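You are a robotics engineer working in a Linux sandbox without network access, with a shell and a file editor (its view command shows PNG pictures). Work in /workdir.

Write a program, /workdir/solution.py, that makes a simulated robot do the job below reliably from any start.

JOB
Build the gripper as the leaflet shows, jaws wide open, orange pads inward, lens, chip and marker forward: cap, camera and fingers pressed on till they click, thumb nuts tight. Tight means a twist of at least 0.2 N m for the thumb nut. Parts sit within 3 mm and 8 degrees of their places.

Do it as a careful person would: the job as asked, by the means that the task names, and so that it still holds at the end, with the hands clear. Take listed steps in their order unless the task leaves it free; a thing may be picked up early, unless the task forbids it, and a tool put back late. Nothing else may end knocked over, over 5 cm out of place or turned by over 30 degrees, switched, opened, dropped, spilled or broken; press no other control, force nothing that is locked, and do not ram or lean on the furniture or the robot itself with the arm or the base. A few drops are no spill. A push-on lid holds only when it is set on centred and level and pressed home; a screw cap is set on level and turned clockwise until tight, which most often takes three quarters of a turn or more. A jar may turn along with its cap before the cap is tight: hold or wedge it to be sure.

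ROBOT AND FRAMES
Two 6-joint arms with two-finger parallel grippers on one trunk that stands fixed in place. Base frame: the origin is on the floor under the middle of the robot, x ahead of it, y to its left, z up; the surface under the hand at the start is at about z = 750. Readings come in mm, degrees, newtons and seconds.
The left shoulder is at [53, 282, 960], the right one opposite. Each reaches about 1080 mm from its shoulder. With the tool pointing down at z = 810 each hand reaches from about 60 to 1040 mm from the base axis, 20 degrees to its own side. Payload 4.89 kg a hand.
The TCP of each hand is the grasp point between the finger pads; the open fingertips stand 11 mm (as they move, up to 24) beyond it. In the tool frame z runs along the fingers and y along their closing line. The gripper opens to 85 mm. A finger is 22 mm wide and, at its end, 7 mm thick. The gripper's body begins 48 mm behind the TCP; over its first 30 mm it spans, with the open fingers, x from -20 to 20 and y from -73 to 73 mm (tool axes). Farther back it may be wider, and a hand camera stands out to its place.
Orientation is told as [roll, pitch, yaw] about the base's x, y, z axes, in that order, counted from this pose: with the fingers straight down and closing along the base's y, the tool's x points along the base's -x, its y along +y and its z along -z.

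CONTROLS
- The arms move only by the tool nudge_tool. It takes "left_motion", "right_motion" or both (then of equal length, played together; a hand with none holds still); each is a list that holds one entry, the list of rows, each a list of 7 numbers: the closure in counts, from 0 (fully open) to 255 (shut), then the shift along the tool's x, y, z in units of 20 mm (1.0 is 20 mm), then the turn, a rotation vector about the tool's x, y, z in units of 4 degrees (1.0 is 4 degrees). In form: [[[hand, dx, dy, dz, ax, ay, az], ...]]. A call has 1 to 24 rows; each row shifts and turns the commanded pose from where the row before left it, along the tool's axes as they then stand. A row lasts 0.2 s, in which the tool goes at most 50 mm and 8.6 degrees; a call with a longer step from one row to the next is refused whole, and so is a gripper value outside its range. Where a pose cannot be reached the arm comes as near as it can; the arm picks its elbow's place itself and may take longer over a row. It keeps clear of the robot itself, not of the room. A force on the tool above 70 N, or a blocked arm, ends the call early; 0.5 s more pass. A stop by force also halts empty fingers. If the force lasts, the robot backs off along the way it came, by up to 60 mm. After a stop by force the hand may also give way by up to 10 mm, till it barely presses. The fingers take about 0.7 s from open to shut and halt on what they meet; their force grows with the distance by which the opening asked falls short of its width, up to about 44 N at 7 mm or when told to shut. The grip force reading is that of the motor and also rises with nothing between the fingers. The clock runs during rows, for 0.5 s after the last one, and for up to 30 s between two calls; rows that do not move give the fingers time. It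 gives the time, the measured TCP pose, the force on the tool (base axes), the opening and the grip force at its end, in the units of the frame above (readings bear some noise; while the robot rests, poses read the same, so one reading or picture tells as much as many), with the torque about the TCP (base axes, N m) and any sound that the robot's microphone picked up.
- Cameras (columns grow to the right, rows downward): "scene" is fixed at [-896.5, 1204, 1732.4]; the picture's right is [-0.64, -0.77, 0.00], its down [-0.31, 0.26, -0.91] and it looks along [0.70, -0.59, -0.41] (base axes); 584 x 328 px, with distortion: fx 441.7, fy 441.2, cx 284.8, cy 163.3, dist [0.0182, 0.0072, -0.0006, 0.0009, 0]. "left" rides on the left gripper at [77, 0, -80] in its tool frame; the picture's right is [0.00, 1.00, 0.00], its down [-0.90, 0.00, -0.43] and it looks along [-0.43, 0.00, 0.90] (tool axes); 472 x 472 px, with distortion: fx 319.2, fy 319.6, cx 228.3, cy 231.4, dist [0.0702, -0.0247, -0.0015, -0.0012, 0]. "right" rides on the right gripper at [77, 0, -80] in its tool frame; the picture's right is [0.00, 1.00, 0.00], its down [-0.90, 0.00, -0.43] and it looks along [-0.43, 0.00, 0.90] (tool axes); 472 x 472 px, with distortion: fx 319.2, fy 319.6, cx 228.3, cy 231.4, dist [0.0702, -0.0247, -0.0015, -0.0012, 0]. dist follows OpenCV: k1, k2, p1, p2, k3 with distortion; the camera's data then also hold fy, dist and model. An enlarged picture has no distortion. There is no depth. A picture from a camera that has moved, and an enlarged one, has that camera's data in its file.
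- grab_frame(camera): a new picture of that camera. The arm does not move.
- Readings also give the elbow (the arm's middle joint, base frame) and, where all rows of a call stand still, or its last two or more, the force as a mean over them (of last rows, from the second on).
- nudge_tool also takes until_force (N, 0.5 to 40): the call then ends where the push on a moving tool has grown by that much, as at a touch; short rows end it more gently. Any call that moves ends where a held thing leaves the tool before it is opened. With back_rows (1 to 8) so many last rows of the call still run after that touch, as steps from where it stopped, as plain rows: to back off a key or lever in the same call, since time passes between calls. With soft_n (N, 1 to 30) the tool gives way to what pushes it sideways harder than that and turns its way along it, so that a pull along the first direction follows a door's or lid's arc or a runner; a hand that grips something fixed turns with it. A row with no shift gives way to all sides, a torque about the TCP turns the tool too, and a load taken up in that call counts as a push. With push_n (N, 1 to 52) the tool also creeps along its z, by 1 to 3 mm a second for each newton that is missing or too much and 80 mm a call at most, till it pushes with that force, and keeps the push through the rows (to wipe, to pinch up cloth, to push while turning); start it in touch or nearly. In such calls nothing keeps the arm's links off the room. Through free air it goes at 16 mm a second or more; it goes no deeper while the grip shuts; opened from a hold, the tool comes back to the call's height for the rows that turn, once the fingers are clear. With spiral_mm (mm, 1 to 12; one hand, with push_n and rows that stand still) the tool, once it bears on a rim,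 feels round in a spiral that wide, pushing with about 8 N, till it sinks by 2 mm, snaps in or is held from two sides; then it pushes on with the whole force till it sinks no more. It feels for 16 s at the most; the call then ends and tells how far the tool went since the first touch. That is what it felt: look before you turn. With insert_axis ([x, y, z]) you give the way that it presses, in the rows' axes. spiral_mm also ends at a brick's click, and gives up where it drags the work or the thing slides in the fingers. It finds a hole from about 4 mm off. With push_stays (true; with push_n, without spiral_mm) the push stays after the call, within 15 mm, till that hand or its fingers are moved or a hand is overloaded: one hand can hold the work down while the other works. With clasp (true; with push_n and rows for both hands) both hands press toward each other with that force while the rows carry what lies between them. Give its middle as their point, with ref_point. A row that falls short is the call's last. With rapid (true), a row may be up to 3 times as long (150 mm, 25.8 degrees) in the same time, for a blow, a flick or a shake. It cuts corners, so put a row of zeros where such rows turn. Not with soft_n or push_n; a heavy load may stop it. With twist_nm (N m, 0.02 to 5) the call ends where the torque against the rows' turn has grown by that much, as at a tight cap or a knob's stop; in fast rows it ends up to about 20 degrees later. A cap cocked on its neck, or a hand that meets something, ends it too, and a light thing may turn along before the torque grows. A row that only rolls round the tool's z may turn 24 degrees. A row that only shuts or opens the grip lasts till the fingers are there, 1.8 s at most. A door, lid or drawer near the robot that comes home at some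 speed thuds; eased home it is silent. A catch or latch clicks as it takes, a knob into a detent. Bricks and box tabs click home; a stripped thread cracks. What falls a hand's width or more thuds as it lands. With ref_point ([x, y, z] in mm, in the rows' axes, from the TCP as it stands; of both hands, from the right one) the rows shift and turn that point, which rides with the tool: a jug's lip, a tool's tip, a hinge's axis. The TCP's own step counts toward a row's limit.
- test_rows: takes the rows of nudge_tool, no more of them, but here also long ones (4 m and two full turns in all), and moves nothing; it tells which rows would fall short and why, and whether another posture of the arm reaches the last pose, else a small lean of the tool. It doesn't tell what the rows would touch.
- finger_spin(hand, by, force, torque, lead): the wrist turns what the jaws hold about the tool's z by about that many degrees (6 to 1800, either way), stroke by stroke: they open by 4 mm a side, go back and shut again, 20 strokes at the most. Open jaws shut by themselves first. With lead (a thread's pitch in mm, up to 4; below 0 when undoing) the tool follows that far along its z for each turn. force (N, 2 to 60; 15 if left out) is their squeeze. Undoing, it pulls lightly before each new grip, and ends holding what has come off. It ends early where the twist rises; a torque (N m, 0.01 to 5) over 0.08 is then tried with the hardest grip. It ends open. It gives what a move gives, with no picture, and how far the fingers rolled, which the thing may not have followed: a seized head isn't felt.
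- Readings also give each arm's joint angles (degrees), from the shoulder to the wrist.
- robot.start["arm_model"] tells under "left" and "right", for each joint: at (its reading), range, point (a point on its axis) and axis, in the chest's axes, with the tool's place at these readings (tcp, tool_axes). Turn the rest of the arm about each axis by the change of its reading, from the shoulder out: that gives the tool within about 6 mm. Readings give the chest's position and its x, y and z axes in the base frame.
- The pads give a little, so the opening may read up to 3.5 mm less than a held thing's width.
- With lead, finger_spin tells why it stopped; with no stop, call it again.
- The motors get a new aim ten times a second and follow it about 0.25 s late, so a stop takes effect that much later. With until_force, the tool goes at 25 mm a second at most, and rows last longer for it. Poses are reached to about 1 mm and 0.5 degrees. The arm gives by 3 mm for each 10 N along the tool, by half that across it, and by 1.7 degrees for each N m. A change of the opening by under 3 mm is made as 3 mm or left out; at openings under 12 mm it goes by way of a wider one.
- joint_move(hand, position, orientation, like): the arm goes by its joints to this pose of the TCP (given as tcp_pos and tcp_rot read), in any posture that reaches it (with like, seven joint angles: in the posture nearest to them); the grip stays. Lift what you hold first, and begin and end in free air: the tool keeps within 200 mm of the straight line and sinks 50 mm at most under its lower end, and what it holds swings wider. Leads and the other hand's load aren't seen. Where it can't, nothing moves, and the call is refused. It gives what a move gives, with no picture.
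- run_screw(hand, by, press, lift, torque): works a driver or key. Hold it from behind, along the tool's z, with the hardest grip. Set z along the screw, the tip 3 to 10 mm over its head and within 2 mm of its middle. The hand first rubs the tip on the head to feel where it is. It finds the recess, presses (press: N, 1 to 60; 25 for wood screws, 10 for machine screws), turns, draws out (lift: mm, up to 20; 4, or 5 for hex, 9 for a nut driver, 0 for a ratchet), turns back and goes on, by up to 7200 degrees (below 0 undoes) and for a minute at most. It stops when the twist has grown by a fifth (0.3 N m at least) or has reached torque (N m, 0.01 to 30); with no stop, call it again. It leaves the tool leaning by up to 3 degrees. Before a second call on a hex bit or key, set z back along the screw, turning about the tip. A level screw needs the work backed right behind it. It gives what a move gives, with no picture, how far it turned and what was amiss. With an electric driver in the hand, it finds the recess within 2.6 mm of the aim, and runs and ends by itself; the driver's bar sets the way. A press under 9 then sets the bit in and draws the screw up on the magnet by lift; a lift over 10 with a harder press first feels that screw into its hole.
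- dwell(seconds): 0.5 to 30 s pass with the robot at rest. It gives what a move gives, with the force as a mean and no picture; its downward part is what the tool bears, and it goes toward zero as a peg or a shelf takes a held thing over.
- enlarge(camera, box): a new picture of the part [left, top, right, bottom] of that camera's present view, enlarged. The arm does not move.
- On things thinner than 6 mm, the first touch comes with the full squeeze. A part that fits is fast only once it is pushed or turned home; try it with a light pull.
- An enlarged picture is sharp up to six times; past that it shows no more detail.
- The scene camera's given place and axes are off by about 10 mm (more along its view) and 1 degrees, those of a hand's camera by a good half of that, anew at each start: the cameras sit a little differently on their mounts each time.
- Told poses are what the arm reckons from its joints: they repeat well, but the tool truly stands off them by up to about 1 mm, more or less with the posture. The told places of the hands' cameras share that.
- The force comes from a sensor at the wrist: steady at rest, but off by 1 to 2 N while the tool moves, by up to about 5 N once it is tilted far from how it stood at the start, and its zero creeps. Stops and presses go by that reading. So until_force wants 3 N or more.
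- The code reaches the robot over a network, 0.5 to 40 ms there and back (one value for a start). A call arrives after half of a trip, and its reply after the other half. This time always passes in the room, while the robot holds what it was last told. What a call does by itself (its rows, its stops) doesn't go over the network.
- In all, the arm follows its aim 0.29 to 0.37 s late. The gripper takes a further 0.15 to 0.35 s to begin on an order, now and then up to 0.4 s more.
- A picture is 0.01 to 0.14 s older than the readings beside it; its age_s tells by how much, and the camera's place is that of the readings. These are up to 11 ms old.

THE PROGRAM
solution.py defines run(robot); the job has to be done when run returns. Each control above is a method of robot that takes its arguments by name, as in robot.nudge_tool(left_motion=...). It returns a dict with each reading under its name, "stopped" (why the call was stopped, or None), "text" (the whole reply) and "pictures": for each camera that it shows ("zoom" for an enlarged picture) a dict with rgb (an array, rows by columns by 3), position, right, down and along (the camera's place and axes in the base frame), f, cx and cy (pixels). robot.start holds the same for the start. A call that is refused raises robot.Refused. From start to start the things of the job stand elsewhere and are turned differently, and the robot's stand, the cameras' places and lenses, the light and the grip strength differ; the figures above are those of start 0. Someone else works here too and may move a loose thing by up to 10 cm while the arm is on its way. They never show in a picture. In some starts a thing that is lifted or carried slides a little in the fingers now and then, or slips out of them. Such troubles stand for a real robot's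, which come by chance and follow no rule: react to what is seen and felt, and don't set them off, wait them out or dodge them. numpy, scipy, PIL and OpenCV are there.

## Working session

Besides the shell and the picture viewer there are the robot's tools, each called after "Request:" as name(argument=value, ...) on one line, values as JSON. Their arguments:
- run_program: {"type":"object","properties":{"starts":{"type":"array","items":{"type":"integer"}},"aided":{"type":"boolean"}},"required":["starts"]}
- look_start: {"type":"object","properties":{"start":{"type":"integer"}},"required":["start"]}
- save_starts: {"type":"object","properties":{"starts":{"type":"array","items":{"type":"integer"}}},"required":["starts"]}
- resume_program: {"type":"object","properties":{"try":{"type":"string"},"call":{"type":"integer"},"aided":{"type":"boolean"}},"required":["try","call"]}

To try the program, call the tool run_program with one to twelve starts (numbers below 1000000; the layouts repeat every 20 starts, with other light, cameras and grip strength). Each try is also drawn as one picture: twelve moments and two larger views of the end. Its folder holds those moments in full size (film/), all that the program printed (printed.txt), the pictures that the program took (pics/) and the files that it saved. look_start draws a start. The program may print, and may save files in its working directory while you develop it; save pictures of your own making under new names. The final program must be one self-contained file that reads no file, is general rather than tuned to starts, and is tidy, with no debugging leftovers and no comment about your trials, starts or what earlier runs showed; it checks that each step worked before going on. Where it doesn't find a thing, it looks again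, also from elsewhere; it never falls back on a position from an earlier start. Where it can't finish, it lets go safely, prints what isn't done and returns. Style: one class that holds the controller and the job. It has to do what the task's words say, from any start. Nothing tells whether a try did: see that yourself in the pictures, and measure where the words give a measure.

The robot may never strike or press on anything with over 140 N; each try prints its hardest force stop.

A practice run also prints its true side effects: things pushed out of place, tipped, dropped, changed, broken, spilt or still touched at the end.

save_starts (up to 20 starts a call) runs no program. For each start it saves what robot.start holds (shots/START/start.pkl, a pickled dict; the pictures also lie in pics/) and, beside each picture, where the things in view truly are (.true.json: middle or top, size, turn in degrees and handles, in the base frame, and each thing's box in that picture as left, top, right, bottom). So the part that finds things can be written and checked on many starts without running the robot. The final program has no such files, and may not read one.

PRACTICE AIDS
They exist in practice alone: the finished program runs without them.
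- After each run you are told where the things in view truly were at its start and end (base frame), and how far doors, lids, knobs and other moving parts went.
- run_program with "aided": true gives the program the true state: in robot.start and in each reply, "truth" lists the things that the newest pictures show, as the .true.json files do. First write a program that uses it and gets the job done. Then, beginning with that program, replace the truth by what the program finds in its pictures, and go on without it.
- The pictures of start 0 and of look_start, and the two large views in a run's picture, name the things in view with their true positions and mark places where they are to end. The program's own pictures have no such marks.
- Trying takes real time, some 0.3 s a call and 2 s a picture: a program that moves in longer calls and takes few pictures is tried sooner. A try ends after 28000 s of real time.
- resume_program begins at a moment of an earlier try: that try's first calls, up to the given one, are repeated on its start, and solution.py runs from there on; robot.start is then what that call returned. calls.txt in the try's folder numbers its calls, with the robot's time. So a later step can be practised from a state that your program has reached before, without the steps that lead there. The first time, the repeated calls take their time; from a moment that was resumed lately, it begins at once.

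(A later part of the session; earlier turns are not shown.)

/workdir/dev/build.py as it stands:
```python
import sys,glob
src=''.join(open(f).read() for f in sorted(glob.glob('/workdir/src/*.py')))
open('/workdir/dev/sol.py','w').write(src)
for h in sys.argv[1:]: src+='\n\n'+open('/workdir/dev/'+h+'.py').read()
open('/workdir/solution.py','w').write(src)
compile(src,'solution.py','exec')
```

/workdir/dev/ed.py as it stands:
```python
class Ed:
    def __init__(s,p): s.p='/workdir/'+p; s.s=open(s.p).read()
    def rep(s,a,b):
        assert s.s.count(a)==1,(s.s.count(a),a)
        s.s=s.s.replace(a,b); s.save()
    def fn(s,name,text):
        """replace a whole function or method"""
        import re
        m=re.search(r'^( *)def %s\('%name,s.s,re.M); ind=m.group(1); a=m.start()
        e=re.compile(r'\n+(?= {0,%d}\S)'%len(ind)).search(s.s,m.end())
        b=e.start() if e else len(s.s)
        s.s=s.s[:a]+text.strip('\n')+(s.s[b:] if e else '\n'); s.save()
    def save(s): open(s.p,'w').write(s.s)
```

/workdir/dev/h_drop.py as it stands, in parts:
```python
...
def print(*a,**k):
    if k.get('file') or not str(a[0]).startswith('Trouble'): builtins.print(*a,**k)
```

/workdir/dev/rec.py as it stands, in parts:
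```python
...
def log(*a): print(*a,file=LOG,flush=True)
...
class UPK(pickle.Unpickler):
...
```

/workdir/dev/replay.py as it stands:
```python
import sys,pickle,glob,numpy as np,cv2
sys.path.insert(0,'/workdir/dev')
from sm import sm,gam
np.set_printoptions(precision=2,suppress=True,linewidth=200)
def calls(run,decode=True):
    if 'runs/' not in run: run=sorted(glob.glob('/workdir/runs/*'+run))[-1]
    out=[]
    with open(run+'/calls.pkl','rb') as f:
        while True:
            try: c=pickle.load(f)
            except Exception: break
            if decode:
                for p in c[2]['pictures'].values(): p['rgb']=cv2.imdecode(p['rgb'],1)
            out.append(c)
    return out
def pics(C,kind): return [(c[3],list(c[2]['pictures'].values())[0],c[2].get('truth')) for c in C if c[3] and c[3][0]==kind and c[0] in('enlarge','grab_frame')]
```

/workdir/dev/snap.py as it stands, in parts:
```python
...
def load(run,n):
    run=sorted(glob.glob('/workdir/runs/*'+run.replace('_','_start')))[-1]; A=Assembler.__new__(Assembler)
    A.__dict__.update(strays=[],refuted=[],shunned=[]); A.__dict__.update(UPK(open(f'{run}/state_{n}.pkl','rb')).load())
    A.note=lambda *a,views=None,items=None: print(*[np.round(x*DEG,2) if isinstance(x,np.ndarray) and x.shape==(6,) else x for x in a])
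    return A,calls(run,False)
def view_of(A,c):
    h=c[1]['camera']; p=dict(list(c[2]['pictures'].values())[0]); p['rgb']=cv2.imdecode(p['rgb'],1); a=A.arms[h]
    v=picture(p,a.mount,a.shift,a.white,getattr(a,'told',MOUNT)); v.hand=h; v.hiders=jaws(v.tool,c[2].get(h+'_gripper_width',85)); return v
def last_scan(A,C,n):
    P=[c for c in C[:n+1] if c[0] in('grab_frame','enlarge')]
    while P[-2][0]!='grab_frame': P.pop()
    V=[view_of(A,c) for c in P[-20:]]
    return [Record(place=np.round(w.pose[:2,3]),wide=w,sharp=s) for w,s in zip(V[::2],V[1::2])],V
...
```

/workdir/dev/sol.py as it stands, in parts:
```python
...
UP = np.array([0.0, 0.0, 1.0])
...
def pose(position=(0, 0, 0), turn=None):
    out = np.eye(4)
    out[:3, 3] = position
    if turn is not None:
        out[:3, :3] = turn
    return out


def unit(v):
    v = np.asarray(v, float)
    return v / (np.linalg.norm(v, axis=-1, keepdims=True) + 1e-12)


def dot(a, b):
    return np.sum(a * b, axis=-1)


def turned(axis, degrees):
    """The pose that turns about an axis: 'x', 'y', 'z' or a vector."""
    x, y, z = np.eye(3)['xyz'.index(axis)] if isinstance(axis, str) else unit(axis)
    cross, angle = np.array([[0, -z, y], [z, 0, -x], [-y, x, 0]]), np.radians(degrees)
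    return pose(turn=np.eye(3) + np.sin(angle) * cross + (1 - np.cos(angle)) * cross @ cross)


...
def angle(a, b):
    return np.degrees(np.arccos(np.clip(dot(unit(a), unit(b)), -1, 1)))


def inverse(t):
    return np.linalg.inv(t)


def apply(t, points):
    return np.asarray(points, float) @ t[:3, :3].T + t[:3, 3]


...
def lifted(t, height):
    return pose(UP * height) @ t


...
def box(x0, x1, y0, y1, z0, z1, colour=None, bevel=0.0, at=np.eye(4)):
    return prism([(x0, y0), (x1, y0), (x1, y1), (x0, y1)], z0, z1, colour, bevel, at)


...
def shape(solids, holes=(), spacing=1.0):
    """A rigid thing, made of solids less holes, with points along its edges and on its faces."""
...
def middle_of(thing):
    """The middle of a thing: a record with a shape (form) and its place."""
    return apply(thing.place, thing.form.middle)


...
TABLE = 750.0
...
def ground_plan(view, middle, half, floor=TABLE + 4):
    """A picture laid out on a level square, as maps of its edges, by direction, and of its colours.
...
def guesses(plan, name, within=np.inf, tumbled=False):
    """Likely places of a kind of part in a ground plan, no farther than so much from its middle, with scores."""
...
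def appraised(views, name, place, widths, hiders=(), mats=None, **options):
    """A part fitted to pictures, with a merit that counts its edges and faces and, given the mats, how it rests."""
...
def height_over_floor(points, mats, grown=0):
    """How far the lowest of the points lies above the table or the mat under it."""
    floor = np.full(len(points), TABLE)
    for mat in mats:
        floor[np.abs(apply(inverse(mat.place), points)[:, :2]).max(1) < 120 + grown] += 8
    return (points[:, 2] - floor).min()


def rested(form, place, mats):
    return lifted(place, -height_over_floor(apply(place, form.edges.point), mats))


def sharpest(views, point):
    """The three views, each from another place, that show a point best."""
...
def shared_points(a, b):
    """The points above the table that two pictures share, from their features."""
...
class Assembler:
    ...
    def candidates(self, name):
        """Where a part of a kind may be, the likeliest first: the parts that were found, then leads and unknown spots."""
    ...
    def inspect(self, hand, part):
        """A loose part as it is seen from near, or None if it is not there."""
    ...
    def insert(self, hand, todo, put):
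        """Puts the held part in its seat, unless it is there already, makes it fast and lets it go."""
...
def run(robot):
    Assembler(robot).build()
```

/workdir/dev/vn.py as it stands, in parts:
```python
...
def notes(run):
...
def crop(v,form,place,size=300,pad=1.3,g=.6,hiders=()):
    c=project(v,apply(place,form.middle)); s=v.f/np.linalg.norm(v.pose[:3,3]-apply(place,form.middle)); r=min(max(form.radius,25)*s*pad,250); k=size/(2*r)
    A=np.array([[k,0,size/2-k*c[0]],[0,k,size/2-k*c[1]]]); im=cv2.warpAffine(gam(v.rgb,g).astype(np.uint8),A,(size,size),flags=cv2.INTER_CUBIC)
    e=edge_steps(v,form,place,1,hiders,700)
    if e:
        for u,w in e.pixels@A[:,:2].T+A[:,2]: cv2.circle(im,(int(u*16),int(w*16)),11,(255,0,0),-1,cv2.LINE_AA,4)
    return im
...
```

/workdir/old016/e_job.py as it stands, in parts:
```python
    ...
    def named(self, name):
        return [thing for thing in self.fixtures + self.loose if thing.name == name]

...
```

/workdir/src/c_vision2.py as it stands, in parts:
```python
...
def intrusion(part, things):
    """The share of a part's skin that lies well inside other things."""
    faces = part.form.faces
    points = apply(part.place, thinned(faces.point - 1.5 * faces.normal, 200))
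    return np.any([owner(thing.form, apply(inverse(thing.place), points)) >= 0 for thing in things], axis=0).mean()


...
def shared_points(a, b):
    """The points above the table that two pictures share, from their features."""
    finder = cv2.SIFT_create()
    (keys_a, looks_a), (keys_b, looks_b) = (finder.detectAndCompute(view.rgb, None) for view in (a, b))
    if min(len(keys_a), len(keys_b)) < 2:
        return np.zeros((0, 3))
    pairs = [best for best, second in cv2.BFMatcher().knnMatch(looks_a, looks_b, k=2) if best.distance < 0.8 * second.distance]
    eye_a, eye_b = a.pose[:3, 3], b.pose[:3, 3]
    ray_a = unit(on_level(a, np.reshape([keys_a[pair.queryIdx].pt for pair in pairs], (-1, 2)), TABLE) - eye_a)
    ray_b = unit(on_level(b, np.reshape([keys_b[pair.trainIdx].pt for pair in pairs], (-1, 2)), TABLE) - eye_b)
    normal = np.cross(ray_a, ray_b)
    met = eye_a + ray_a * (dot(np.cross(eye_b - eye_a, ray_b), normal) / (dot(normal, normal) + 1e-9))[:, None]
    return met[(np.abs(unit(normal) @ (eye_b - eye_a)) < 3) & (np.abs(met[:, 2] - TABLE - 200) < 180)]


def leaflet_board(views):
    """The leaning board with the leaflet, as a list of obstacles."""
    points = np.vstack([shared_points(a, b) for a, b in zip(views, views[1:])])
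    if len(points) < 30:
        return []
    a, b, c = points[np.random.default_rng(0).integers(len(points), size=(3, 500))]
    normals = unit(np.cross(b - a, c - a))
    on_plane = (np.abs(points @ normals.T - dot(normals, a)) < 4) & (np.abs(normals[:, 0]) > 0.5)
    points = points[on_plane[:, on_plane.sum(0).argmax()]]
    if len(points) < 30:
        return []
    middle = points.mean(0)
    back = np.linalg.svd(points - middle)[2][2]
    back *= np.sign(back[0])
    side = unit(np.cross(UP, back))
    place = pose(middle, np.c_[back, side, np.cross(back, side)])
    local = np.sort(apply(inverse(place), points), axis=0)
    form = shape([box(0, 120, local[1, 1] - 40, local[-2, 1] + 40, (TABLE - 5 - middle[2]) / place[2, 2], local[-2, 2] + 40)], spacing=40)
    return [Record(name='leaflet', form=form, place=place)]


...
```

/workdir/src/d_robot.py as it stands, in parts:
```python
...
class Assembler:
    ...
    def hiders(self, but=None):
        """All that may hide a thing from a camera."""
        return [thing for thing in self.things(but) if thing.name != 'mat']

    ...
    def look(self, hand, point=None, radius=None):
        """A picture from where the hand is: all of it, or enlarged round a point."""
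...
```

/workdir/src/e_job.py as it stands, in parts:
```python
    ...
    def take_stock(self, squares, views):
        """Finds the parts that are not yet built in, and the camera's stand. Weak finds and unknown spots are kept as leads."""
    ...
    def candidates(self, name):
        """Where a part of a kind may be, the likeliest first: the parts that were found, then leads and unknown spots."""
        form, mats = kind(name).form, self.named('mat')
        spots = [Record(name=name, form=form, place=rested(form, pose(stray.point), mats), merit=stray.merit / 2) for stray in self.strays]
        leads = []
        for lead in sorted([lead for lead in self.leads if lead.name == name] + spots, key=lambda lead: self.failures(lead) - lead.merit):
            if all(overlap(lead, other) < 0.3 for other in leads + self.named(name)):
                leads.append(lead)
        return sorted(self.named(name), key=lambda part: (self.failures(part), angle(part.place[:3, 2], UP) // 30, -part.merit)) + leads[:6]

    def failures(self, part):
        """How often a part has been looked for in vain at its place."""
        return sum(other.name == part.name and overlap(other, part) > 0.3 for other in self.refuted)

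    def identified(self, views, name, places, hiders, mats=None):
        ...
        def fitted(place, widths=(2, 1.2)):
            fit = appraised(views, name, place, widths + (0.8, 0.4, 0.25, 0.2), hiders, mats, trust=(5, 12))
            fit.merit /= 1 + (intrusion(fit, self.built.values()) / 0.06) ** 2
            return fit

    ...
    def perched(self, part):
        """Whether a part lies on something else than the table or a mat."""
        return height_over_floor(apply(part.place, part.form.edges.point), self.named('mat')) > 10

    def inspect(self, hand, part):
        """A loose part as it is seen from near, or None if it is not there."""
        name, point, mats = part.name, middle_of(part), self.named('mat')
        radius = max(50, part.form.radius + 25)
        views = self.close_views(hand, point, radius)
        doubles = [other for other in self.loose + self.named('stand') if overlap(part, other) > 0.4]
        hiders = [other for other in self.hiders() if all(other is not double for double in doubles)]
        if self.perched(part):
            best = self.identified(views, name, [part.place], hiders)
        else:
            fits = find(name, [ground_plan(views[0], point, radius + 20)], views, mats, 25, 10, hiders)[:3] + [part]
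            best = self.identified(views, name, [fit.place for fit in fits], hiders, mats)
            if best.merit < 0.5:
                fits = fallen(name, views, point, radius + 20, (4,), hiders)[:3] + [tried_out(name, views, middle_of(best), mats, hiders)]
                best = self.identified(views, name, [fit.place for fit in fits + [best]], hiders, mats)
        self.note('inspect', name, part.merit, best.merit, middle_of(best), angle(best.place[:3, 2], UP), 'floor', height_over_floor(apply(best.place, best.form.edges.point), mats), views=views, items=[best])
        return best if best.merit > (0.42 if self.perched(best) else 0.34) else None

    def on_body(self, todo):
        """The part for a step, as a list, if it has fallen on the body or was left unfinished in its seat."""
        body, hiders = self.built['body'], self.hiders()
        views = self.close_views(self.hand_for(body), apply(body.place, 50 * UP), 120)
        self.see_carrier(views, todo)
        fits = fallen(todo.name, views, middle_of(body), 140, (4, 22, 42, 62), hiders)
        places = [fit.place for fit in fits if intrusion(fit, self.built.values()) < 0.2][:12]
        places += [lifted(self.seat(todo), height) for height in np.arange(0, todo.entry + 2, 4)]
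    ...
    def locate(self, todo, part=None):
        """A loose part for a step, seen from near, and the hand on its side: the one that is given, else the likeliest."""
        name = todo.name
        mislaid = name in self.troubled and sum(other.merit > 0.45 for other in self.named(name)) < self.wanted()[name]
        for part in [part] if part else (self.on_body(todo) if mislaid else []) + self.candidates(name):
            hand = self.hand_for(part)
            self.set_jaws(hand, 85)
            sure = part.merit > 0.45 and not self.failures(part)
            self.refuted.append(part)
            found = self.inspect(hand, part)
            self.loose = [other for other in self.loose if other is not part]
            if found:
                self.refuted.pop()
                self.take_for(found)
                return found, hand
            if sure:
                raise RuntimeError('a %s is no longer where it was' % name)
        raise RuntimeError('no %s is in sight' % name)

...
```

View /workdir/pics/a.png

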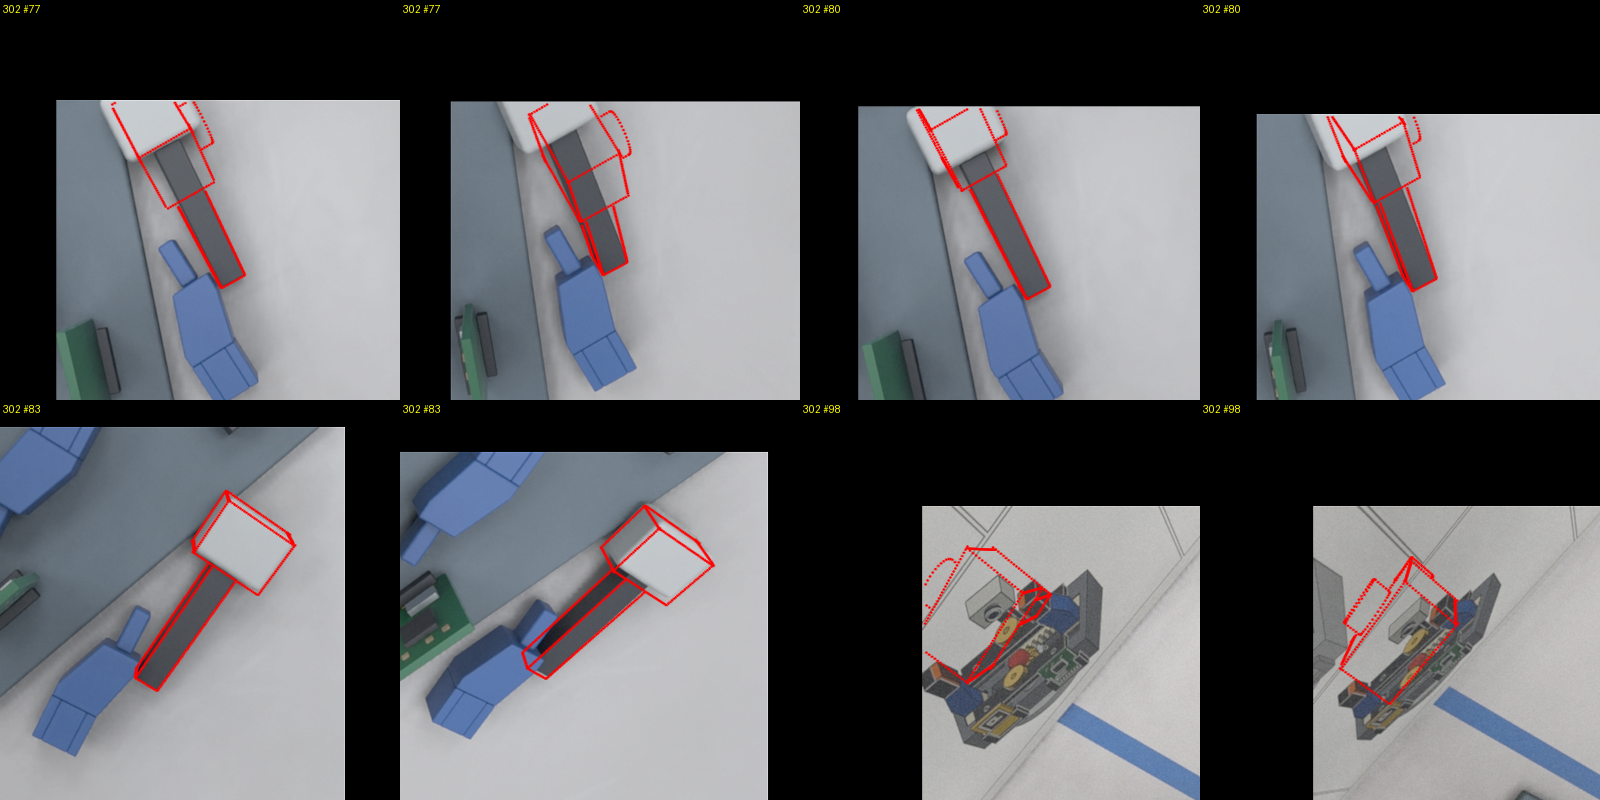

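```bash
cd /workdir && cat > /tmp/t.py <<'EOF'
import sys; sys.path.insert(0,'/workdir/dev')
from vn import *
g=notes('022_start302'); N=g(83); it=N.items[0]
H=[t for t in N.things if t.name!='camera']
print([ (t.name,middle_of(t).round().tolist()) for t in H if np.linalg.norm(middle_of(t)-middle_of(it))<120])
def ap(p,w=(3,2,1.2,.8,.4,.25,.2)): return appraised(N.views,'camera',p,w,H,N.mats,trust=(5,12))
out=[]
for roll in range(-40,41,10):
  for pit in(-10,0,10):
    for dz in(0,4):
      p=lifted(it.place@pose((0,0,44))@turned('z',roll)@turned('x',pit)@pose((0,0,-44)),dz)
      out.append(ap(p))
out.sort(key=lambda f:-f.merit)
for f in out[:3]+[ap(it.place,(.2,))]: print('%.2f faces %.2f odds %.1f'%(f.merit,f.faces,f.odds),middle_of(f).round(1),'up',f.place[2,:3].round(2),'floor %.1f'%height_over_floor(apply(f.place,f.form.edges.point),N.mats))
sm([crop(v,f.form,f.place,400,pad=1.6) for f in out[:1] for v in N.views],'pics/a.png',3,400,['']*3)
plan=ground_plan(N.views[0],middle_of(it),95)
for s,p in guesses(plan,'camera',25)[:8]:
    f=appraised(sharpest(N.views,apply(p,it.form.middle)),'camera',rested(it.form,p,N.mats),(2.5,1.5,1,.6,.4),H,N.mats,trust=(6,15),play=.4,limit=250)
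    print('%.2f'%s,apply(p,it.form.middle).round(),p[2,:3].round(2),'-> %.2f'%f.merit,f.place[2,:3].round(2),middle_of(f).round())
EOF
python3 /tmp/t.py
```

```text
[('stand', [738.0, -281.0, 765.0]), ('finger', [709.0, -363.0, 769.0]), ('finger', [790.0, -399.0, 762.0]), ('card', [739.0, -410.0, 786.0])]
0.56 faces 0.95 odds 1.0 [ 794.5 -342.9  758.7] up [0.08 0.98 0.15] floor -1.5
0.56 faces 0.95 odds 1.0 [ 794.5 -342.8  758.6] up [0.08 0.98 0.15] floor -1.6
0.56 faces 0.95 odds 1.0 [ 794.5 -342.8  758.6] up [0.08 0.98 0.15] floor -1.6
0.50 faces 0.94 odds 1.0 [ 794.6 -343.4  759.1] up [0.08 0.98 0.17] floor -2.0
0.89 [ 796. -342.  763.] [0.   0.99 0.15] -> 0.60 [0.08 0.99 0.15] [ 794. -342.  759.]
0.74 [ 796. -343.  766.] [ 0.   -1.    0.06] -> 0.48 [-0.07 -0.99  0.15] [ 795. -343.  766.]
0.74 [ 797. -347.  771.] [-1.  0.  0.] -> 0.22 [-0.99  0.11  0.06] [ 798. -343.  759.]
0.70 [ 790. -348.  771.] [1. 0. 0.] -> 0.23 [ 0.99 -0.07  0.07] [ 791. -344.  762.]
0.61 [ 788. -343.  763.] [0.   0.99 0.15] -> 0.25 [0.04 0.98 0.17] [ 789. -344.  759.]
0.61 [ 783. -323.  798.] [-0.  0.  1.] -> 0.13 [-0.08 -0.03  1.  ] [ 781. -324.  796.]
0.60 [ 797. -354.  771.] [-1.  0.  0.] -> 0.16 [-0.98  0.01  0.19] [ 799. -353.  762.]
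0.58 [ 797. -340.  771.] [-1.  0.  0.] -> 0.22 [-0.99  0.1   0.06] [ 798. -343.  759.]
```

```bash
cd /workdir && cat dev/snap.py dev/pl.py | head -50
```

```text
from tools import *
import time
FORMS={n:kind(n).form for n in list(HOLDS)+['body','stand','mat']}; FORMS['rails']=rails_shape()
class UPK(pickle.Unpickler):
    def persistent_load(s,n): return FORMS[n]
    def find_class(s,m,n): return RuntimeError if n=='Refused' else super().find_class(m,n)
def load(run,n):
    run=sorted(glob.glob('/workdir/runs/*'+run.replace('_','_start')))[-1]; A=Assembler.__new__(Assembler)
    A.__dict__.update(strays=[],refuted=[],shunned=[]); A.__dict__.update(UPK(open(f'{run}/state_{n}.pkl','rb')).load())
    A.note=lambda *a,views=None,items=None: print(*[np.round(x*DEG,2) if isinstance(x,np.ndarray) and x.shape==(6,) else x for x in a])
    return A,calls(run,False)
def view_of(A,c):
    h=c[1]['camera']; p=dict(list(c[2]['pictures'].values())[0]); p['rgb']=cv2.imdecode(p['rgb'],1); a=A.arms[h]
    v=picture(p,a.mount,a.shift,a.white,getattr(a,'told',MOUNT)); v.hand=h; v.hiders=jaws(v.tool,c[2].get(h+'_gripper_width',85)); return v
def last_scan(A,C,n):
    P=[c for c in C[:n+1] if c[0] in('grab_frame','enlarge')]
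    while P[-2][0]!='grab_frame': P.pop()
    V=[view_of(A,c) for c in P[-20:]]
    return [Record(place=np.round(w.pose[:2,3]),wide=w,sharp=s) for w,s in zip(V[::2],V[1::2])],V
if __name__=='__main__':
    for run,n in (('016_201',713),('016_205',573),('016_206',611)):
        A,C=load(run,n); S,V=last_scan(A,C,n); true=A.built['body'].place.copy()
        for d,yaw in ((0,0),(4,1),(12,0),(70,25)):
            A.move_built(pose((d,-d/2,0))@true@turned('z',yaw)); t0=time.time(); A.follow_body(S,V); print('   ->',d,change(true,A.built['body'].place)*DEG,'%.1fs'%(time.time()-t0))
        A.move_built(true); A.find_mats(S,V); t0=time.time(); A.take_stock(S,V); print('%.1fs'%(time.time()-t0))
from snap import *
from vn import notes
import re
def show(A,hand,part,label):
    todo=[t for t in STEPS if t.label==label][0]; t0=time.time()
    p=A.plan(hand,part,todo,0)
    if p: print(label,'final',p.final,'cost %.1f %.1f %.1f'%(p.grasp.cost,p.pick.cost,p.put.cost),'tilts %.0f %.0f'%(tilt_of(p.pick.tool),tilt_of(p.put.tool)),'w',p.grasp.width,p.pick.opening,'%.1fs'%(time.time()-t0))
    else: print(label,'NONE','%.1fs'%(time.time()-t0))
    return p
def case(run,n):
    d=sorted(glob.glob('/workdir/runs/*'+run.replace('_','_start')))[-1]; at=label=None
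    for line in open(d+'/log.txt'):
        m=re.search(r'@(\d+)',line)
        if m: at=int(m.group(1))
        m=re.search(r'===== (\D+) \d',line)
        if m: label=m.group(1)
        if re.search(r'#%d\b'%n,line): break
    A,C=load(run,at); N=notes(run.replace('_','_start'))(n); part=N.items[0]; part.merit=.7
    A.loose=[t for t in A.loose if t.name!=part.name or t.merit>.45 and overlap(t,part)<.3]; A.take_for(part)
    hand='left' if middle_of(part)[1]>A.built['body'].place[1,3]/2 else 'right'
    return A,hand,part,label
if __name__=='__main__':
    for a in sys.argv[1:]:
        run,*ns=a.split(':')
        for n in ns:
```

View /workdir/pics/a.png

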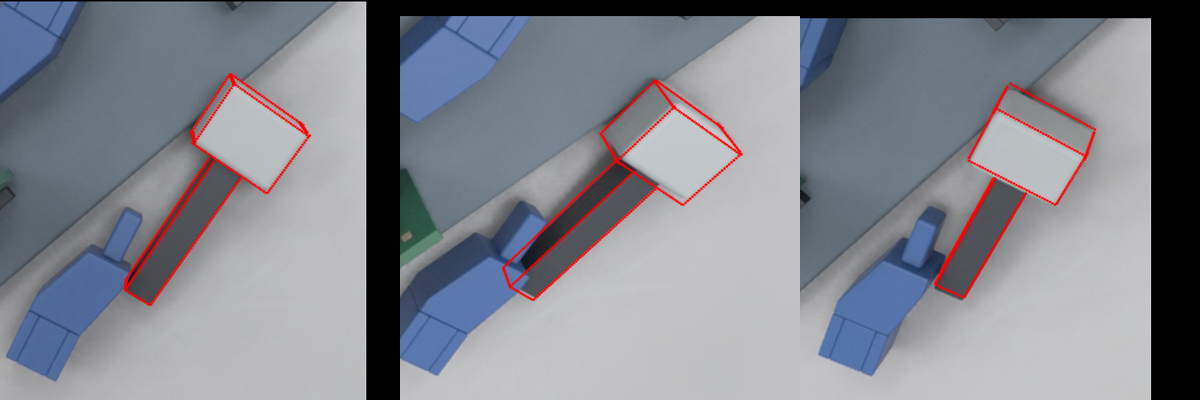

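```bash
cd /workdir && cat > dev/ri.py <<'EOF'
from snap import *
from vn import notes
import re
def state(run,n):
    d=sorted(glob.glob('/workdir/runs/*'+run.replace('_','_start')))[-1]
    for line in open(d+'/log.txt'):
        m=re.search(r'@(\d+)',line)
        if m: at=int(m.group(1))
        if re.search(r'#%d\b'%n,line): break
    A,C=load(run,at); N=notes(run.replace('_','_start'))(n); A.close_views=lambda *a,**k:N.views
    return A,C,N,at
EOF
cat > /tmp/t.py <<'EOF'
import sys; sys.path.insert(0,'/workdir/dev')
from ri import *
A,C,N,at=state('022_302',83)
print([(t.name,middle_of(t).round().tolist(),round(t.form.radius)) for t in A.fixtures])
L=A.candidates('camera')
for l in L: print('%.2f'%l.merit,middle_of(l).round(),l.place[2,:3].round(2))
for t in A.hiders():
    f=appraised(N.views,'camera',N.items[0].place,(.3,.2),[t],N.mats,trust=(5,12))
    if f.merit<.45: print(t.name,f.merit)
r=A.inspect('right',L[3])
EOF
python3 /tmp/t.py
```

```text
[('leaflet', [940.0, -50.0, 865.0], 377), ('stand', [738.0, -281.0, 765.0], 17), ('rails', [741.0, -409.0, 762.0], 18), ('mat', [651.0, 239.0, 753.0], 170), ('mat', [650.0, -341.0, 754.0], 170)]
0.29 [ 811. -384.  794.] [0. 0. 1.]
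0.19 [ 676. -404.  802.] [0. 0. 1.]
0.18 [444. 427. 795.] [0.07 0.14 0.99]
0.17 [ 783. -359.  797.] [0.01 0.02 1.  ]
0.16 [ 742. -435.  802.] [0. 0. 1.]
0.15 [ 511. -430.  794.] [0. 0. 1.]
leaflet 0.2819875947607894
inspect camera 0.1705048361715901 0.29548951669812584 [ 794.55 -343.28  759.33] 79.29554963245079 floor -2.2572657294192595
```

```bash
cd /workdir && sed -n 1,58p src/c_vision.py; cat > /tmp/t.py <<'EOF'
import sys; sys.path.insert(0,'/workdir/dev')
from ri import *
for d in sorted(glob.glob('/workdir/runs/02[12]_*')+glob.glob('/workdir/runs/019_*')):
    n=min(int(f.split('_')[-1][:-4]) for f in glob.glob(d+'/state_*.pkl'))
    S=UPK(open(f'{d}/state_{n}.pkl','rb')).load()
    for t in S['fixtures']:
        if t.name=='leaflet':
            c=apply(t.place,t.form.corners); c=c[np.argsort(t.form.corners[:,0])[:4]]; c=c[np.argsort(c[:,2])]
            print(d[-3:],'foot',c[:2,:2].round().tolist(),'top',c[3].round().tolist(),'lean %.0f'%angle(t.place[:3,2],UP), 'mats',[middle_of(m)[:2].round().tolist() for m in S['fixtures'] if m.name=='mat'])
EOF
python3 /tmp/t.py
```

```text
# ------------------------------------------------------------------ pictures

MOUNT = pose((77, 0, -80), np.array([[0, 1, 0], [-0.9026, 0, -0.4305], [-0.4305, 0, 0.9026]]).T)


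def picture(data, mount=MOUNT, shift=(0, 0, 0), white=None, told=MOUNT):
    """A hand camera's picture without distortion.

    mount is the camera's true pose on the hand and told the one that its data are reckoned with,
    shift the error of the arm's told place and white the table's colour in this camera.
    """
    rgb, f, centre = data['rgb'], data['f'], np.array([data['cx'], data['cy']])
    if 'dist' in data:
        lens, ideal = (np.array([[f, 0, centre[0]], [0, fy, centre[1]], [0, 0, 1]]) for fy in (data['fy'], f))
        maps = cv2.initUndistortRectifyMap(lens, np.array(data['dist']), None, ideal, rgb.shape[1::-1], cv2.CV_32F)
        rgb = cv2.remap(rgb, *maps, cv2.INTER_CUBIC, borderMode=cv2.BORDER_REPLICATE)
    u, _, vt = np.linalg.svd(np.array([data['right'], data['down'], data['along']]).T)
    tool = pose(np.add(data['position'], shift), u @ vt) @ inverse(told)
    return Record(rgb=rgb, f=f, centre=centre, size=np.array(rgb.shape[1::-1]), tool=tool, pose=tool @ mount, hiders=[],
                  white=white, soft=cv2.GaussianBlur(rgb, (0, 0), 1.0),
                  tone=cv2.GaussianBlur(np.log(rgb.astype(np.float32) + 30), (0, 0), 0.8))


def project(view, points):
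    local = (points - view.pose[:3, 3]) @ view.pose[:3, :3]
    return view.centre + view.f * local[..., :2] / np.maximum(local[..., 2:], 1)


def on_level(view, pixels, z):
    """The points at a height that lie behind the pixels."""
    flat = (np.asarray(pixels, float) - view.centre) / view.f
    rays = np.concatenate([flat, np.ones_like(flat[..., :1])], axis=-1) @ view.pose[:3, :3].T
    return view.pose[:3, 3] + rays * (z - view.pose[2, 3]) / rays[..., 2:]


def shows(view, pixels, margin=3):
    return np.all((pixels >= margin) & (pixels <= view.size - 1 - margin), axis=-1)


def sample(image, pixels):
    pixels = pixels.astype(np.float32)
    return cv2.remap(image, pixels[..., 0], pixels[..., 1], cv2.INTER_LINEAR, borderMode=cv2.BORDER_REPLICATE)


def in_sight(view, points, hiders):
    """Which points are in the picture and behind none of the hiders."""
    eye, keep = view.pose[:3, 3], shows(view, project(view, points))
    ray = unit(eye - points)
    for other in list(hiders) + view.hiders:
        towards = middle_of(other) - points
        near = keep & (np.linalg.norm(towards - ray * dot(towards, ray).clip(0)[:, None], axis=1) < other.form.radius)
        if near.any():
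            back = inverse(other.place)
            keep[near] = ~hides(other.form, apply(back, points[near] + 0.5 * ray[near]), apply(back, eye))
    return keep


def edge_steps(view, form, place, reach, hiders, limit):
242 foot [[776.0, -162.0], [865.0, 274.0]] top [1036.0, 239.0, 1048.0] lean 30 mats [[649.0, -340.0], [649.0, 241.0]]
243 foot [[722.0, -205.0], [743.0, 251.0]] top [915.0, 243.0, 1044.0] lean 30 mats [[550.0, 297.0], [550.0, -292.0]]
247 foot [[908.0, -211.0], [795.0, 258.0]] top [965.0, 300.0, 1049.0] lean 30 mats [[644.0, 285.0], [651.0, -291.0]]
250 foot [[831.0, -58.0], [964.0, 388.0]] top [1133.0, 337.0, 1051.0] lean 30 mats [[697.0, 384.0], [698.0, -191.0]]
253 foot [[772.0, -181.0], [832.0, 293.0]] top [1001.0, 272.0, 1045.0] lean 30 mats [[603.0, 299.0], [595.0, -287.0]]
255 foot [[767.0, -185.0], [817.0, 254.0]] top [989.0, 234.0, 1044.0] lean 30 mats [[601.0, -340.0], [600.0, 241.0]]
257 foot [[719.0, -199.0], [720.0, 251.0]] top [891.0, 251.0, 1044.0] lean 30 mats [[557.0, 240.0], [551.0, -341.0]]
258 foot [[705.0, -319.0], [672.0, 145.0]] top [844.0, 157.0, 1044.0] lean 30 mats [[498.0, 189.0], [498.0, -388.0]]
300 foot [[899.0, -276.0], [771.0, 178.0]] top [937.0, 224.0, 1045.0] lean 30 mats [[643.0, 196.0], [649.0, -390.0]]
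301 foot [[779.0, -154.0], [758.0, 315.0]] top [931.0, 322.0, 1045.0] lean 30 mats [[589.0, 320.0], [599.0, -242.0]]
304 foot [[879.0, -237.0], [859.0, 197.0]] top [1034.0, 204.0, 1044.0] lean 30 mats [[700.0, 189.0], [699.0, -391.0]]
305 foot [[841.0, -277.0], [748.0, 188.0]] top [919.0, 223.0, 1052.0] lean 30 mats [[600.0, -341.0], [589.0, 225.0]]
306 foot [[675.0, -39.0], [814.0, 408.0]] top [967.0, 360.0, 1022.0] lean 30 mats [[546.0, 346.0], [548.0, -239.0]]
308 foot [[792.0, -241.0], [734.0, 239.0]] top [907.0, 260.0, 1050.0] lean 30 mats [[598.0, 191.0], [599.0, -389.0]]
316 foot [[809.0, -206.0], [811.0, 228.0]] top [981.0, 227.0, 1043.0] lean 30 mats [[639.0, 281.0], [650.0, -291.0]]
318 foot [[703.0, -302.0], [674.0, 139.0]] top [845.0, 151.0, 1044.0] lean 30 mats [[499.0, 190.0], [497.0, -387.0]]
302 foot [[737.0, -344.0], [874.0, 301.0]] top [1042.0, 265.0, 1044.0] lean 30 mats [[650.0, -341.0], [651.0, 239.0]]
309 foot [[863.0, -282.0], [861.0, 189.0]] top [1035.0, 190.0, 1049.0] lean 30 mats [[698.0, -321.0], [701.0, 241.0]]
310 foot [[835.0, -56.0], [951.0, 344.0]] top [1118.0, 295.0, 1050.0] lean 30 mats [[698.0, 384.0], [700.0, -192.0]]
311 foot [[804.0, -194.0], [813.0, 277.0]] top [985.0, 273.0, 1044.0] lean 30 mats [[651.0, -342.0], [661.0, 231.0]]
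312 foot [[850.0, -112.0], [941.0, 332.0]] top [1110.0, 297.0, 1044.0] lean 30 mats [[700.0, -190.0], [713.0, 384.0]]
313 foot [[772.0, -167.0], [830.0, 284.0]] top [999.0, 263.0, 1047.0] lean 30 mats [[603.0, 298.0], [595.0, -287.0]]
314 foot [[779.0, -252.0], [702.0, 190.0]] top [874.0, 220.0, 1049.0] lean 30 mats [[551.0, 192.0], [550.0, -389.0]]
319 foot [[842.0, -235.0], [841.0, 209.0]] top [1011.0, 210.0, 1046.0] lean 30 mats [[650.0, -341.0], [660.0, 240.0]]
```

View /workdir/runs/022_start302/film.png

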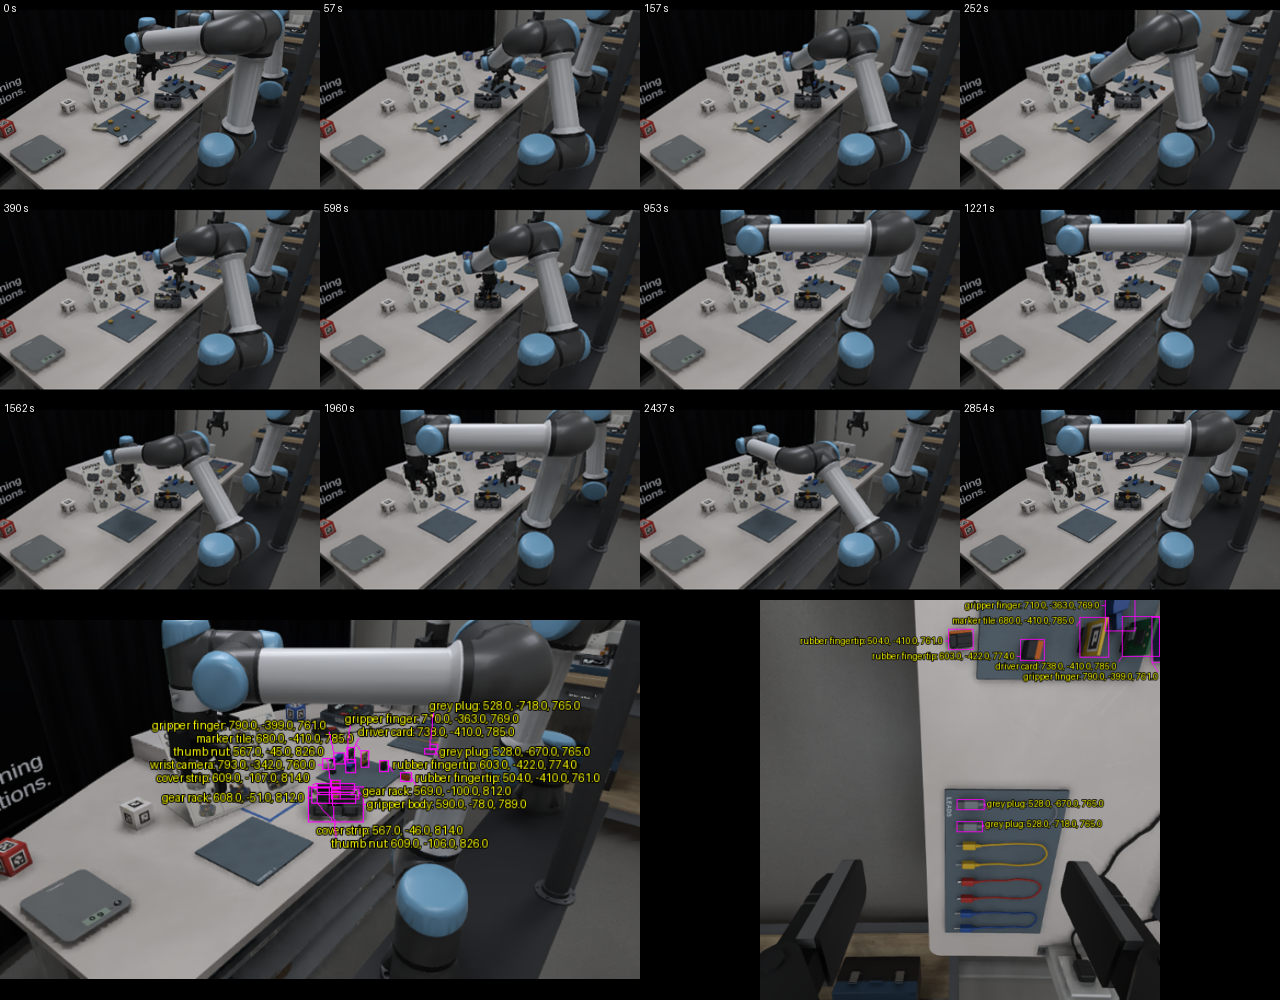

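```bash
cd /workdir && cat > dev/lf.py <<'EOF'
from ri import *
def fronts(d):
    n=min(int(f.split('_')[-1][:-4]) for f in glob.glob(d+'/state_*.pkl'))
    A,C=load(d.split('/')[-1].replace('_start','_'),n)
    P=[c for c in C[:n+1] if c[0] in('grab_frame','enlarge')]
    k=[i for i in range(len(P)-2) if all(P[i+j][0]=='grab_frame' for j in range(3))][0]
    return [view_of(A,c) for c in P[k:k+3]]
if __name__=='__main__':
  out={}
  for d in sorted(glob.glob('/workdir/runs/02[012]_*')+glob.glob('/workdir/runs/019_*')):
    V=fronts(d); out[d[-3:]]=np.vstack([shared_points(a,b) for a,b in zip(V,V[1:])])
  pickle.dump(out,open('/tmp/lf.pkl','wb'))
EOF
python3 dev/lf.py; cat > /tmp/t.py <<'EOF'
import sys; sys.path.insert(0,'/workdir/dev')
from tools import *
for k,points in pickle.load(open('/tmp/lf.pkl','rb')).items():
    a, b, c = points[np.random.default_rng(0).integers(len(points), size=(3, 500))]
    normals = unit(np.cross(b - a, c - a))
    on_plane = (np.abs(points @ normals.T - dot(normals, a)) < 4) & (np.abs(normals[:, 0]) > 0.5)
    P = points[on_plane[:, on_plane.sum(0).argmax()]]
    back = np.linalg.svd(P - P.mean(0))[2][2]; back*=np.sign(back[0]); side=unit(np.cross(UP,back))
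    s=np.sort(P@side); h=np.sort(P[P[:,2]>TABLE+50]@side)
    print(k,len(points),len(P),len(h),'span %.0f %.0f | high %.0f %.0f'%(s[-1]-s[0],s[-2]-s[1],h[-1]-h[0],h[-2]-h[1]),'gap %.0f %.0f'%(np.diff(s).max(),np.diff(h).max()),'med %.0f'%(np.median(h)-(h[1]+h[-2])/2),end=' || ' if int(k)%2 else '\n')
EOF
python3 /tmp/t.py
```

```text
242 446 328 292 span 371 365 | high 371 365 gap 8 8 med -21
243 544 436 381 span 378 377 | high 378 377 gap 8 8 med 10 || 247 353 232 209 span 403 403 | high 403 403 gap 24 24 med 16 || 250 376 239 201 span 512 385 | high 345 339 gap 121 23 med -31
253 533 405 378 span 402 398 | high 402 398 gap 9 9 med -22 || 255 503 353 313 span 369 361 | high 364 361 gap 10 10 med -21 || 257 531 433 386 span 387 370 | high 387 370 gap 16 16 med -19 || 258 540 372 341 span 393 385 | high 393 385 gap 12 12 med 72
261 503 388 333 span 392 379 | high 392 379 gap 12 12 med -38 || 263 535 391 353 span 390 377 | high 390 377 gap 22 23 med 2 || 264 400 228 212 span 378 366 | high 378 366 gap 15 19 med 38
265 503 367 330 span 394 367 | high 394 367 gap 23 23 med 17 || 266 349 262 227 span 645 531 | high 391 356 gap 158 40 med -60
270 428 290 257 span 388 381 | high 342 336 gap 39 15 med -24
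274 617 443 398 span 385 384 | high 385 384 gap 8 11 med 32
279 494 271 251 span 362 360 | high 357 354 gap 8 8 med 42 || 300 616 460 417 span 400 391 | high 400 391 gap 21 28 med 39
301 678 515 461 span 393 389 | high 393 389 gap 9 9 med -44 || 304 392 239 226 span 357 354 | high 357 354 gap 11 13 med 27
305 371 276 256 span 403 395 | high 403 395 gap 29 29 med 53 || 306 280 197 176 span 402 388 | high 402 388 gap 30 31 med -76
308 510 368 327 span 409 404 | high 409 404 gap 30 30 med 31
316 451 329 295 span 370 353 | high 370 353 gap 9 9 med 4
318 446 330 291 span 375 363 | high 375 363 gap 12 12 med 80
302 485 351 311 span 589 580 | high 403 394 gap 181 13 med -47
309 448 260 244 span 391 391 | high 391 391 gap 18 18 med 34 || 310 369 258 230 span 661 337 | high 337 318 gap 272 12 med -27
311 459 307 271 span 397 391 | high 397 391 gap 21 21 med -13 || 312 338 236 214 span 373 373 | high 373 369 gap 15 15 med -46
313 413 322 284 span 389 375 | high 389 375 gap 14 14 med -9 || 314 466 345 309 span 377 369 | high 377 369 gap 10 14 med 34
319 439 312 282 span 371 364 | high 371 364 gap 8 8 med 29 || 
```

```bash
cd /workdir && cat > /tmp/e.py <<'EOF'
import sys; sys.path.insert(0,'dev')
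from ed import Ed
c=Ed('src/c_vision2.py')
c.rep("(np.abs(met[:, 2] - TABLE - 200) < 180)","(np.abs(met[:, 2] - TABLE - 220) < 160)")
c.rep('"""The points above the table that two pictures share, from their features."""','"""The points well above the table that two pictures share, from their features."""')
c.rep("""    local = np.sort(apply(inverse(place), points), axis=0)
    form = shape([box(0, 120, local[1, 1] - 40, local[-2, 1] + 40, (TABLE - 5 - middle[2]) / place[2, 2], local[-2, 2] + 40)], spacing=40)
""","""    _, along, upward = np.sort(apply(inverse(place), points), axis=0).T
    along = max(np.split(along, np.flatnonzero(np.diff(along) > 60) + 1), key=len)
    form = shape([box(0, 120, along[0] - 35, along[-1] + 35, (TABLE - 5 - middle[2]) / place[2, 2], upward[-2] + 40)], spacing=40)
""")
e=Ed('src/e_job.py')
e.rep("key=lambda lead: self.failures(lead) - lead.merit)","key=lambda lead: -lead.merit / (1 + self.failures(lead)))")
e.rep('''    def inspect(self, hand, part):
        """A loose part as it is seen from near, or None if it is not there."""
''','''    def seen_near(self, hand, part):
        """The best fit of a loose part to near pictures of its place."""
''')
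e.rep('''        return best if best.merit > (0.42 if self.perched(best) else 0.34) else None
''','''        return best

    def inspect(self, hand, part):
        """A loose part as it is seen from near, or None if it is not there. One that turns up well aside gets a second look."""
        best = self.seen_near(hand, part)
        if best.merit > 0.22 and np.linalg.norm((middle_of(best) - middle_of(part))[:2]) > 25:
            best = self.seen_near(hand, best)
        return best if best.merit > (0.42 if self.perched(best) else 0.34) else None
''')
e.rep('''            found = self.inspect(hand, part)
            self.loose = [other for other in self.loose if other is not part]
''','''            self.loose = [other for other in self.loose if other is not part]
            found = self.inspect(hand, part)
''')
e.rep("fit.merit /= 1 + (intrusion(fit, self.built.values()) / 0.06) ** 2","fit.merit /= 1 + (intrusion(fit, [*self.built.values(), *self.named('leaflet')]) / 0.06) ** 2")
EOF
python3 /tmp/e.py; python3 dev/build.py rec h_steps; cat > /tmp/t.py <<'EOF'
import sys; sys.path.insert(0,'/workdir/dev')
from lf import *
for k in '022_start302','020_start266','022_start310','019_start250','021_start306','022_start309':
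    t=leaflet_board(fronts('/workdir/runs/'+k))[0]
    c=apply(t.place,t.form.corners); c=c[np.argsort(t.form.corners[:,0])[:4]]; c=c[np.argsort(c[:,2])]
    print(k,'foot',c[:2,:2].round().tolist(),'top',c[3].round().tolist(),'lean %.0f'%angle(t.place[:3,2],UP))
board=leaflet_board(fronts('/workdir/runs/022_start302'))
for n,at in (77,517),(80,559),(83,559),(98,721):
    A,C,N,at=state('022_302',n); A.fixtures=board+[f for f in A.fixtures if f.name!='leaflet']
    it=N.items[0]; it.merit=.2
    A.seen_near('right',it)
A,C=load('022_302',559); A.fixtures=board+[f for f in A.fixtures if f.name!='leaflet']; S,V=last_scan(A,C,559); A.take_stock(S,V)
EOF
python3 /tmp/t.py | cut -c1-200
```

```text
022_start302 foot [[775.0, -163.0], [873.0, 299.0]] top [1042.0, 263.0, 1044.0] lean 30
020_start266 foot [[677.0, -39.0], [812.0, 402.0]] top [961.0, 357.0, 1023.0] lean 29
022_start310 foot [[836.0, -52.0], [949.0, 339.0]] top [1117.0, 290.0, 1050.0] lean 30
019_start250 foot [[832.0, -57.0], [951.0, 344.0]] top [1118.0, 294.0, 1047.0] lean 30
021_start306 foot [[673.0, -48.0], [812.0, 403.0]] top [964.0, 356.0, 1022.0] lean 30
022_start309 foot [[865.0, -277.0], [861.0, 184.0]] top [1032.0, 185.0, 1045.0] lean 30
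inspect camera 0.2 0.7300293769958219 [ 793.1  -342.65  758.93] 82.01165899918355 floor -1.1792381774290561
inspect camera 0.2 0.695531457518288 [ 793.3  -343.14  759.65] 82.08642379008792 floor -0.3115854523038024
inspect camera 0.2 0.5573591232292942 [ 794.49 -342.84  758.56] 81.15317319940318 floor -1.6271630793805798
inspect camera 0.2 0.0029675715785001137 [876.77  71.27 797.16] 5.570790154001963 floor 2.4138285301459064
stock cam58 fin59 fin56 tip52 tip41 til34 car28 | [(742, -432, 0.33), (676, -429, 0.43), (511, -427, 0.3), (813, 98, 0.3)]
```

```bash
cd /workdir && awk '/===== driver card/,/===== left finger /' runs/022_start313/log.txt | grep -v "  base\|  carrier\|clear \|body again\|correct" | cut -c1-230 | head -40; grep stock runs/022_start313/log.txt | cut -c1-260
```

```text
===== driver card 725 1240.2 cpu 234
@725
732/1249 inspect card 0.40 0.59 [ 682.37 -357.55  785.25] 0.22 floor 0.20 #91
732/1249 plan right True cost 1.44 0.41 0.02 tilt 0.00 0.20 w 4 15 
734/1254 pregrasp 0.77 [-0.02 -0.2  0.  -0.05 -0.04 0.11] #92
738/1260   grip 3.80 4 40.20 [0.00 -0.80 0.80] [-0.28 0.43 -0.31 0.3 -0.1 -0.03] 
742/1268   load? 0.54 [ 1.82 -0.13 0.12 -0.06 0.73 0.4 ] 
742/1268   load 0.54 [ 0.14 -0.05 4.36 -0.05 1.73 0.46] #94
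744/1270   load 0.51 [ 0.02 0.1 -0.09 -0.3 -0.07 0.1 ] #96
746/1274   down 3.83 False [0.20 -0.70 0.60] 
754/1283 CHECK driver card 0.68 [ 0.2 -0.25 -0.01 0.14 -0.01 0.53] #98
===== marker tile 754 1282.7 cpu 238
@754
761/1292 inspect tile 0.17 0.16 [ 385.77 -185.71  779.36] 171.92 floor 0.66 #99
767/1305 inspect tile 0.15 0.05 [ 562.76 -106.94  775.09] 170.33 floor -4.87 #100
773/1322 inspect tile 0.13 0.01 [ 799.88 -319.51  777.63] 4.58 floor -0.65 #101
779/1333 inspect tile 0.13 0.12 [ 625.24 -356.89  771.96] 136.95 floor -7.31 #102
786/1352 inspect tile 0.13 0.09 [791.37 122.2  748.93] 89.97 floor -3.51 #103
793/1370 inspect tile 0.12 0.06 [ 345.36 -228.5   755.25] 91.98 floor 0.55 #104
793/1370 TROUBLE RuntimeError('no tile is in sight') 
828/1411 stock fin62 fin52 tip56 til47 tip53 | [(561, -375, 0.3)] 
@828
835/1439 inspect tile 0.47 0.65 [ 623.91 -356.93  786.03] 0.43 floor 0.93 #105
835/1439 plan right True cost 1.44 0.41 0.01 tilt 0.00 0.09 w 4 15 
837/1445 pregrasp 0.81 [-0.21 -0.56 -0.04 0.07 0.16 -0.01] #106
841/1451   grip 3.80 4 39.80 [0.10 -0.30 0.50] [ 0.21 -0.59 0.33 0.  0.1 -0.15] 
845/1460   load 0.56 [-0.05 -0.08 -0.05 -0.58 -0.23 0.44] #108
847/1464   down 4.59 False [0.10 -0.40 0.70] 
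855/1473 CHECK marker tile 0.72 [-0.47 -0.08 0.67 0.18 0.23 0.65] #110
===== left finger 855 1472.9 cpu 304
67/94 stock cov74 cov66 rac58 cam56 rac56 fin57 til60 cap80 tip59 nut65 rol71 rol70 mot48 tip55 pin52 car40 fin36 nut35 | [(675, -442, 0.32) (589, -216, 0.3) (485, -182, 0.39) (739, 195, 0.58)] 
118/190 stock cov70 cov64 rac59 rac59 cam59 fin59 cap78 nut72 tip59 rol71 mot47 rol64 tip49 pin46 fin33 til33 car29 nut35 | [(668, -436, 0.37) (733, -415, 0.4) (387, -194, 0.33) (486, -183, 0.36) (563, -111, 0.31) (679, 292, 0.32)] 
251/415 stock cov66 cov63 rac63 rac59 cam56 fin56 cap78 nut72 tip54 pin55 tip51 fin43 til45 car43 nut39 | [(725, -338, 0.32) (485, -186, 0.37)] 
547/907 stock fin62 cam57 nut74 fin51 tip61 tip52 car36 til35 | [(725, -338, 0.33) (563, -111, 0.3)] 
673/1139 stock fin61 cam56 fin53 tip56 tip54 car40 | [(386, -196, 0.33)] 
828/1411 stock fin62 fin52 tip56 til47 tip53 | [(561, -375, 0.3)] 
927/1567 stock fin63 fin62 tip54 tip53 | [(637, -360, 0.31)] 
```

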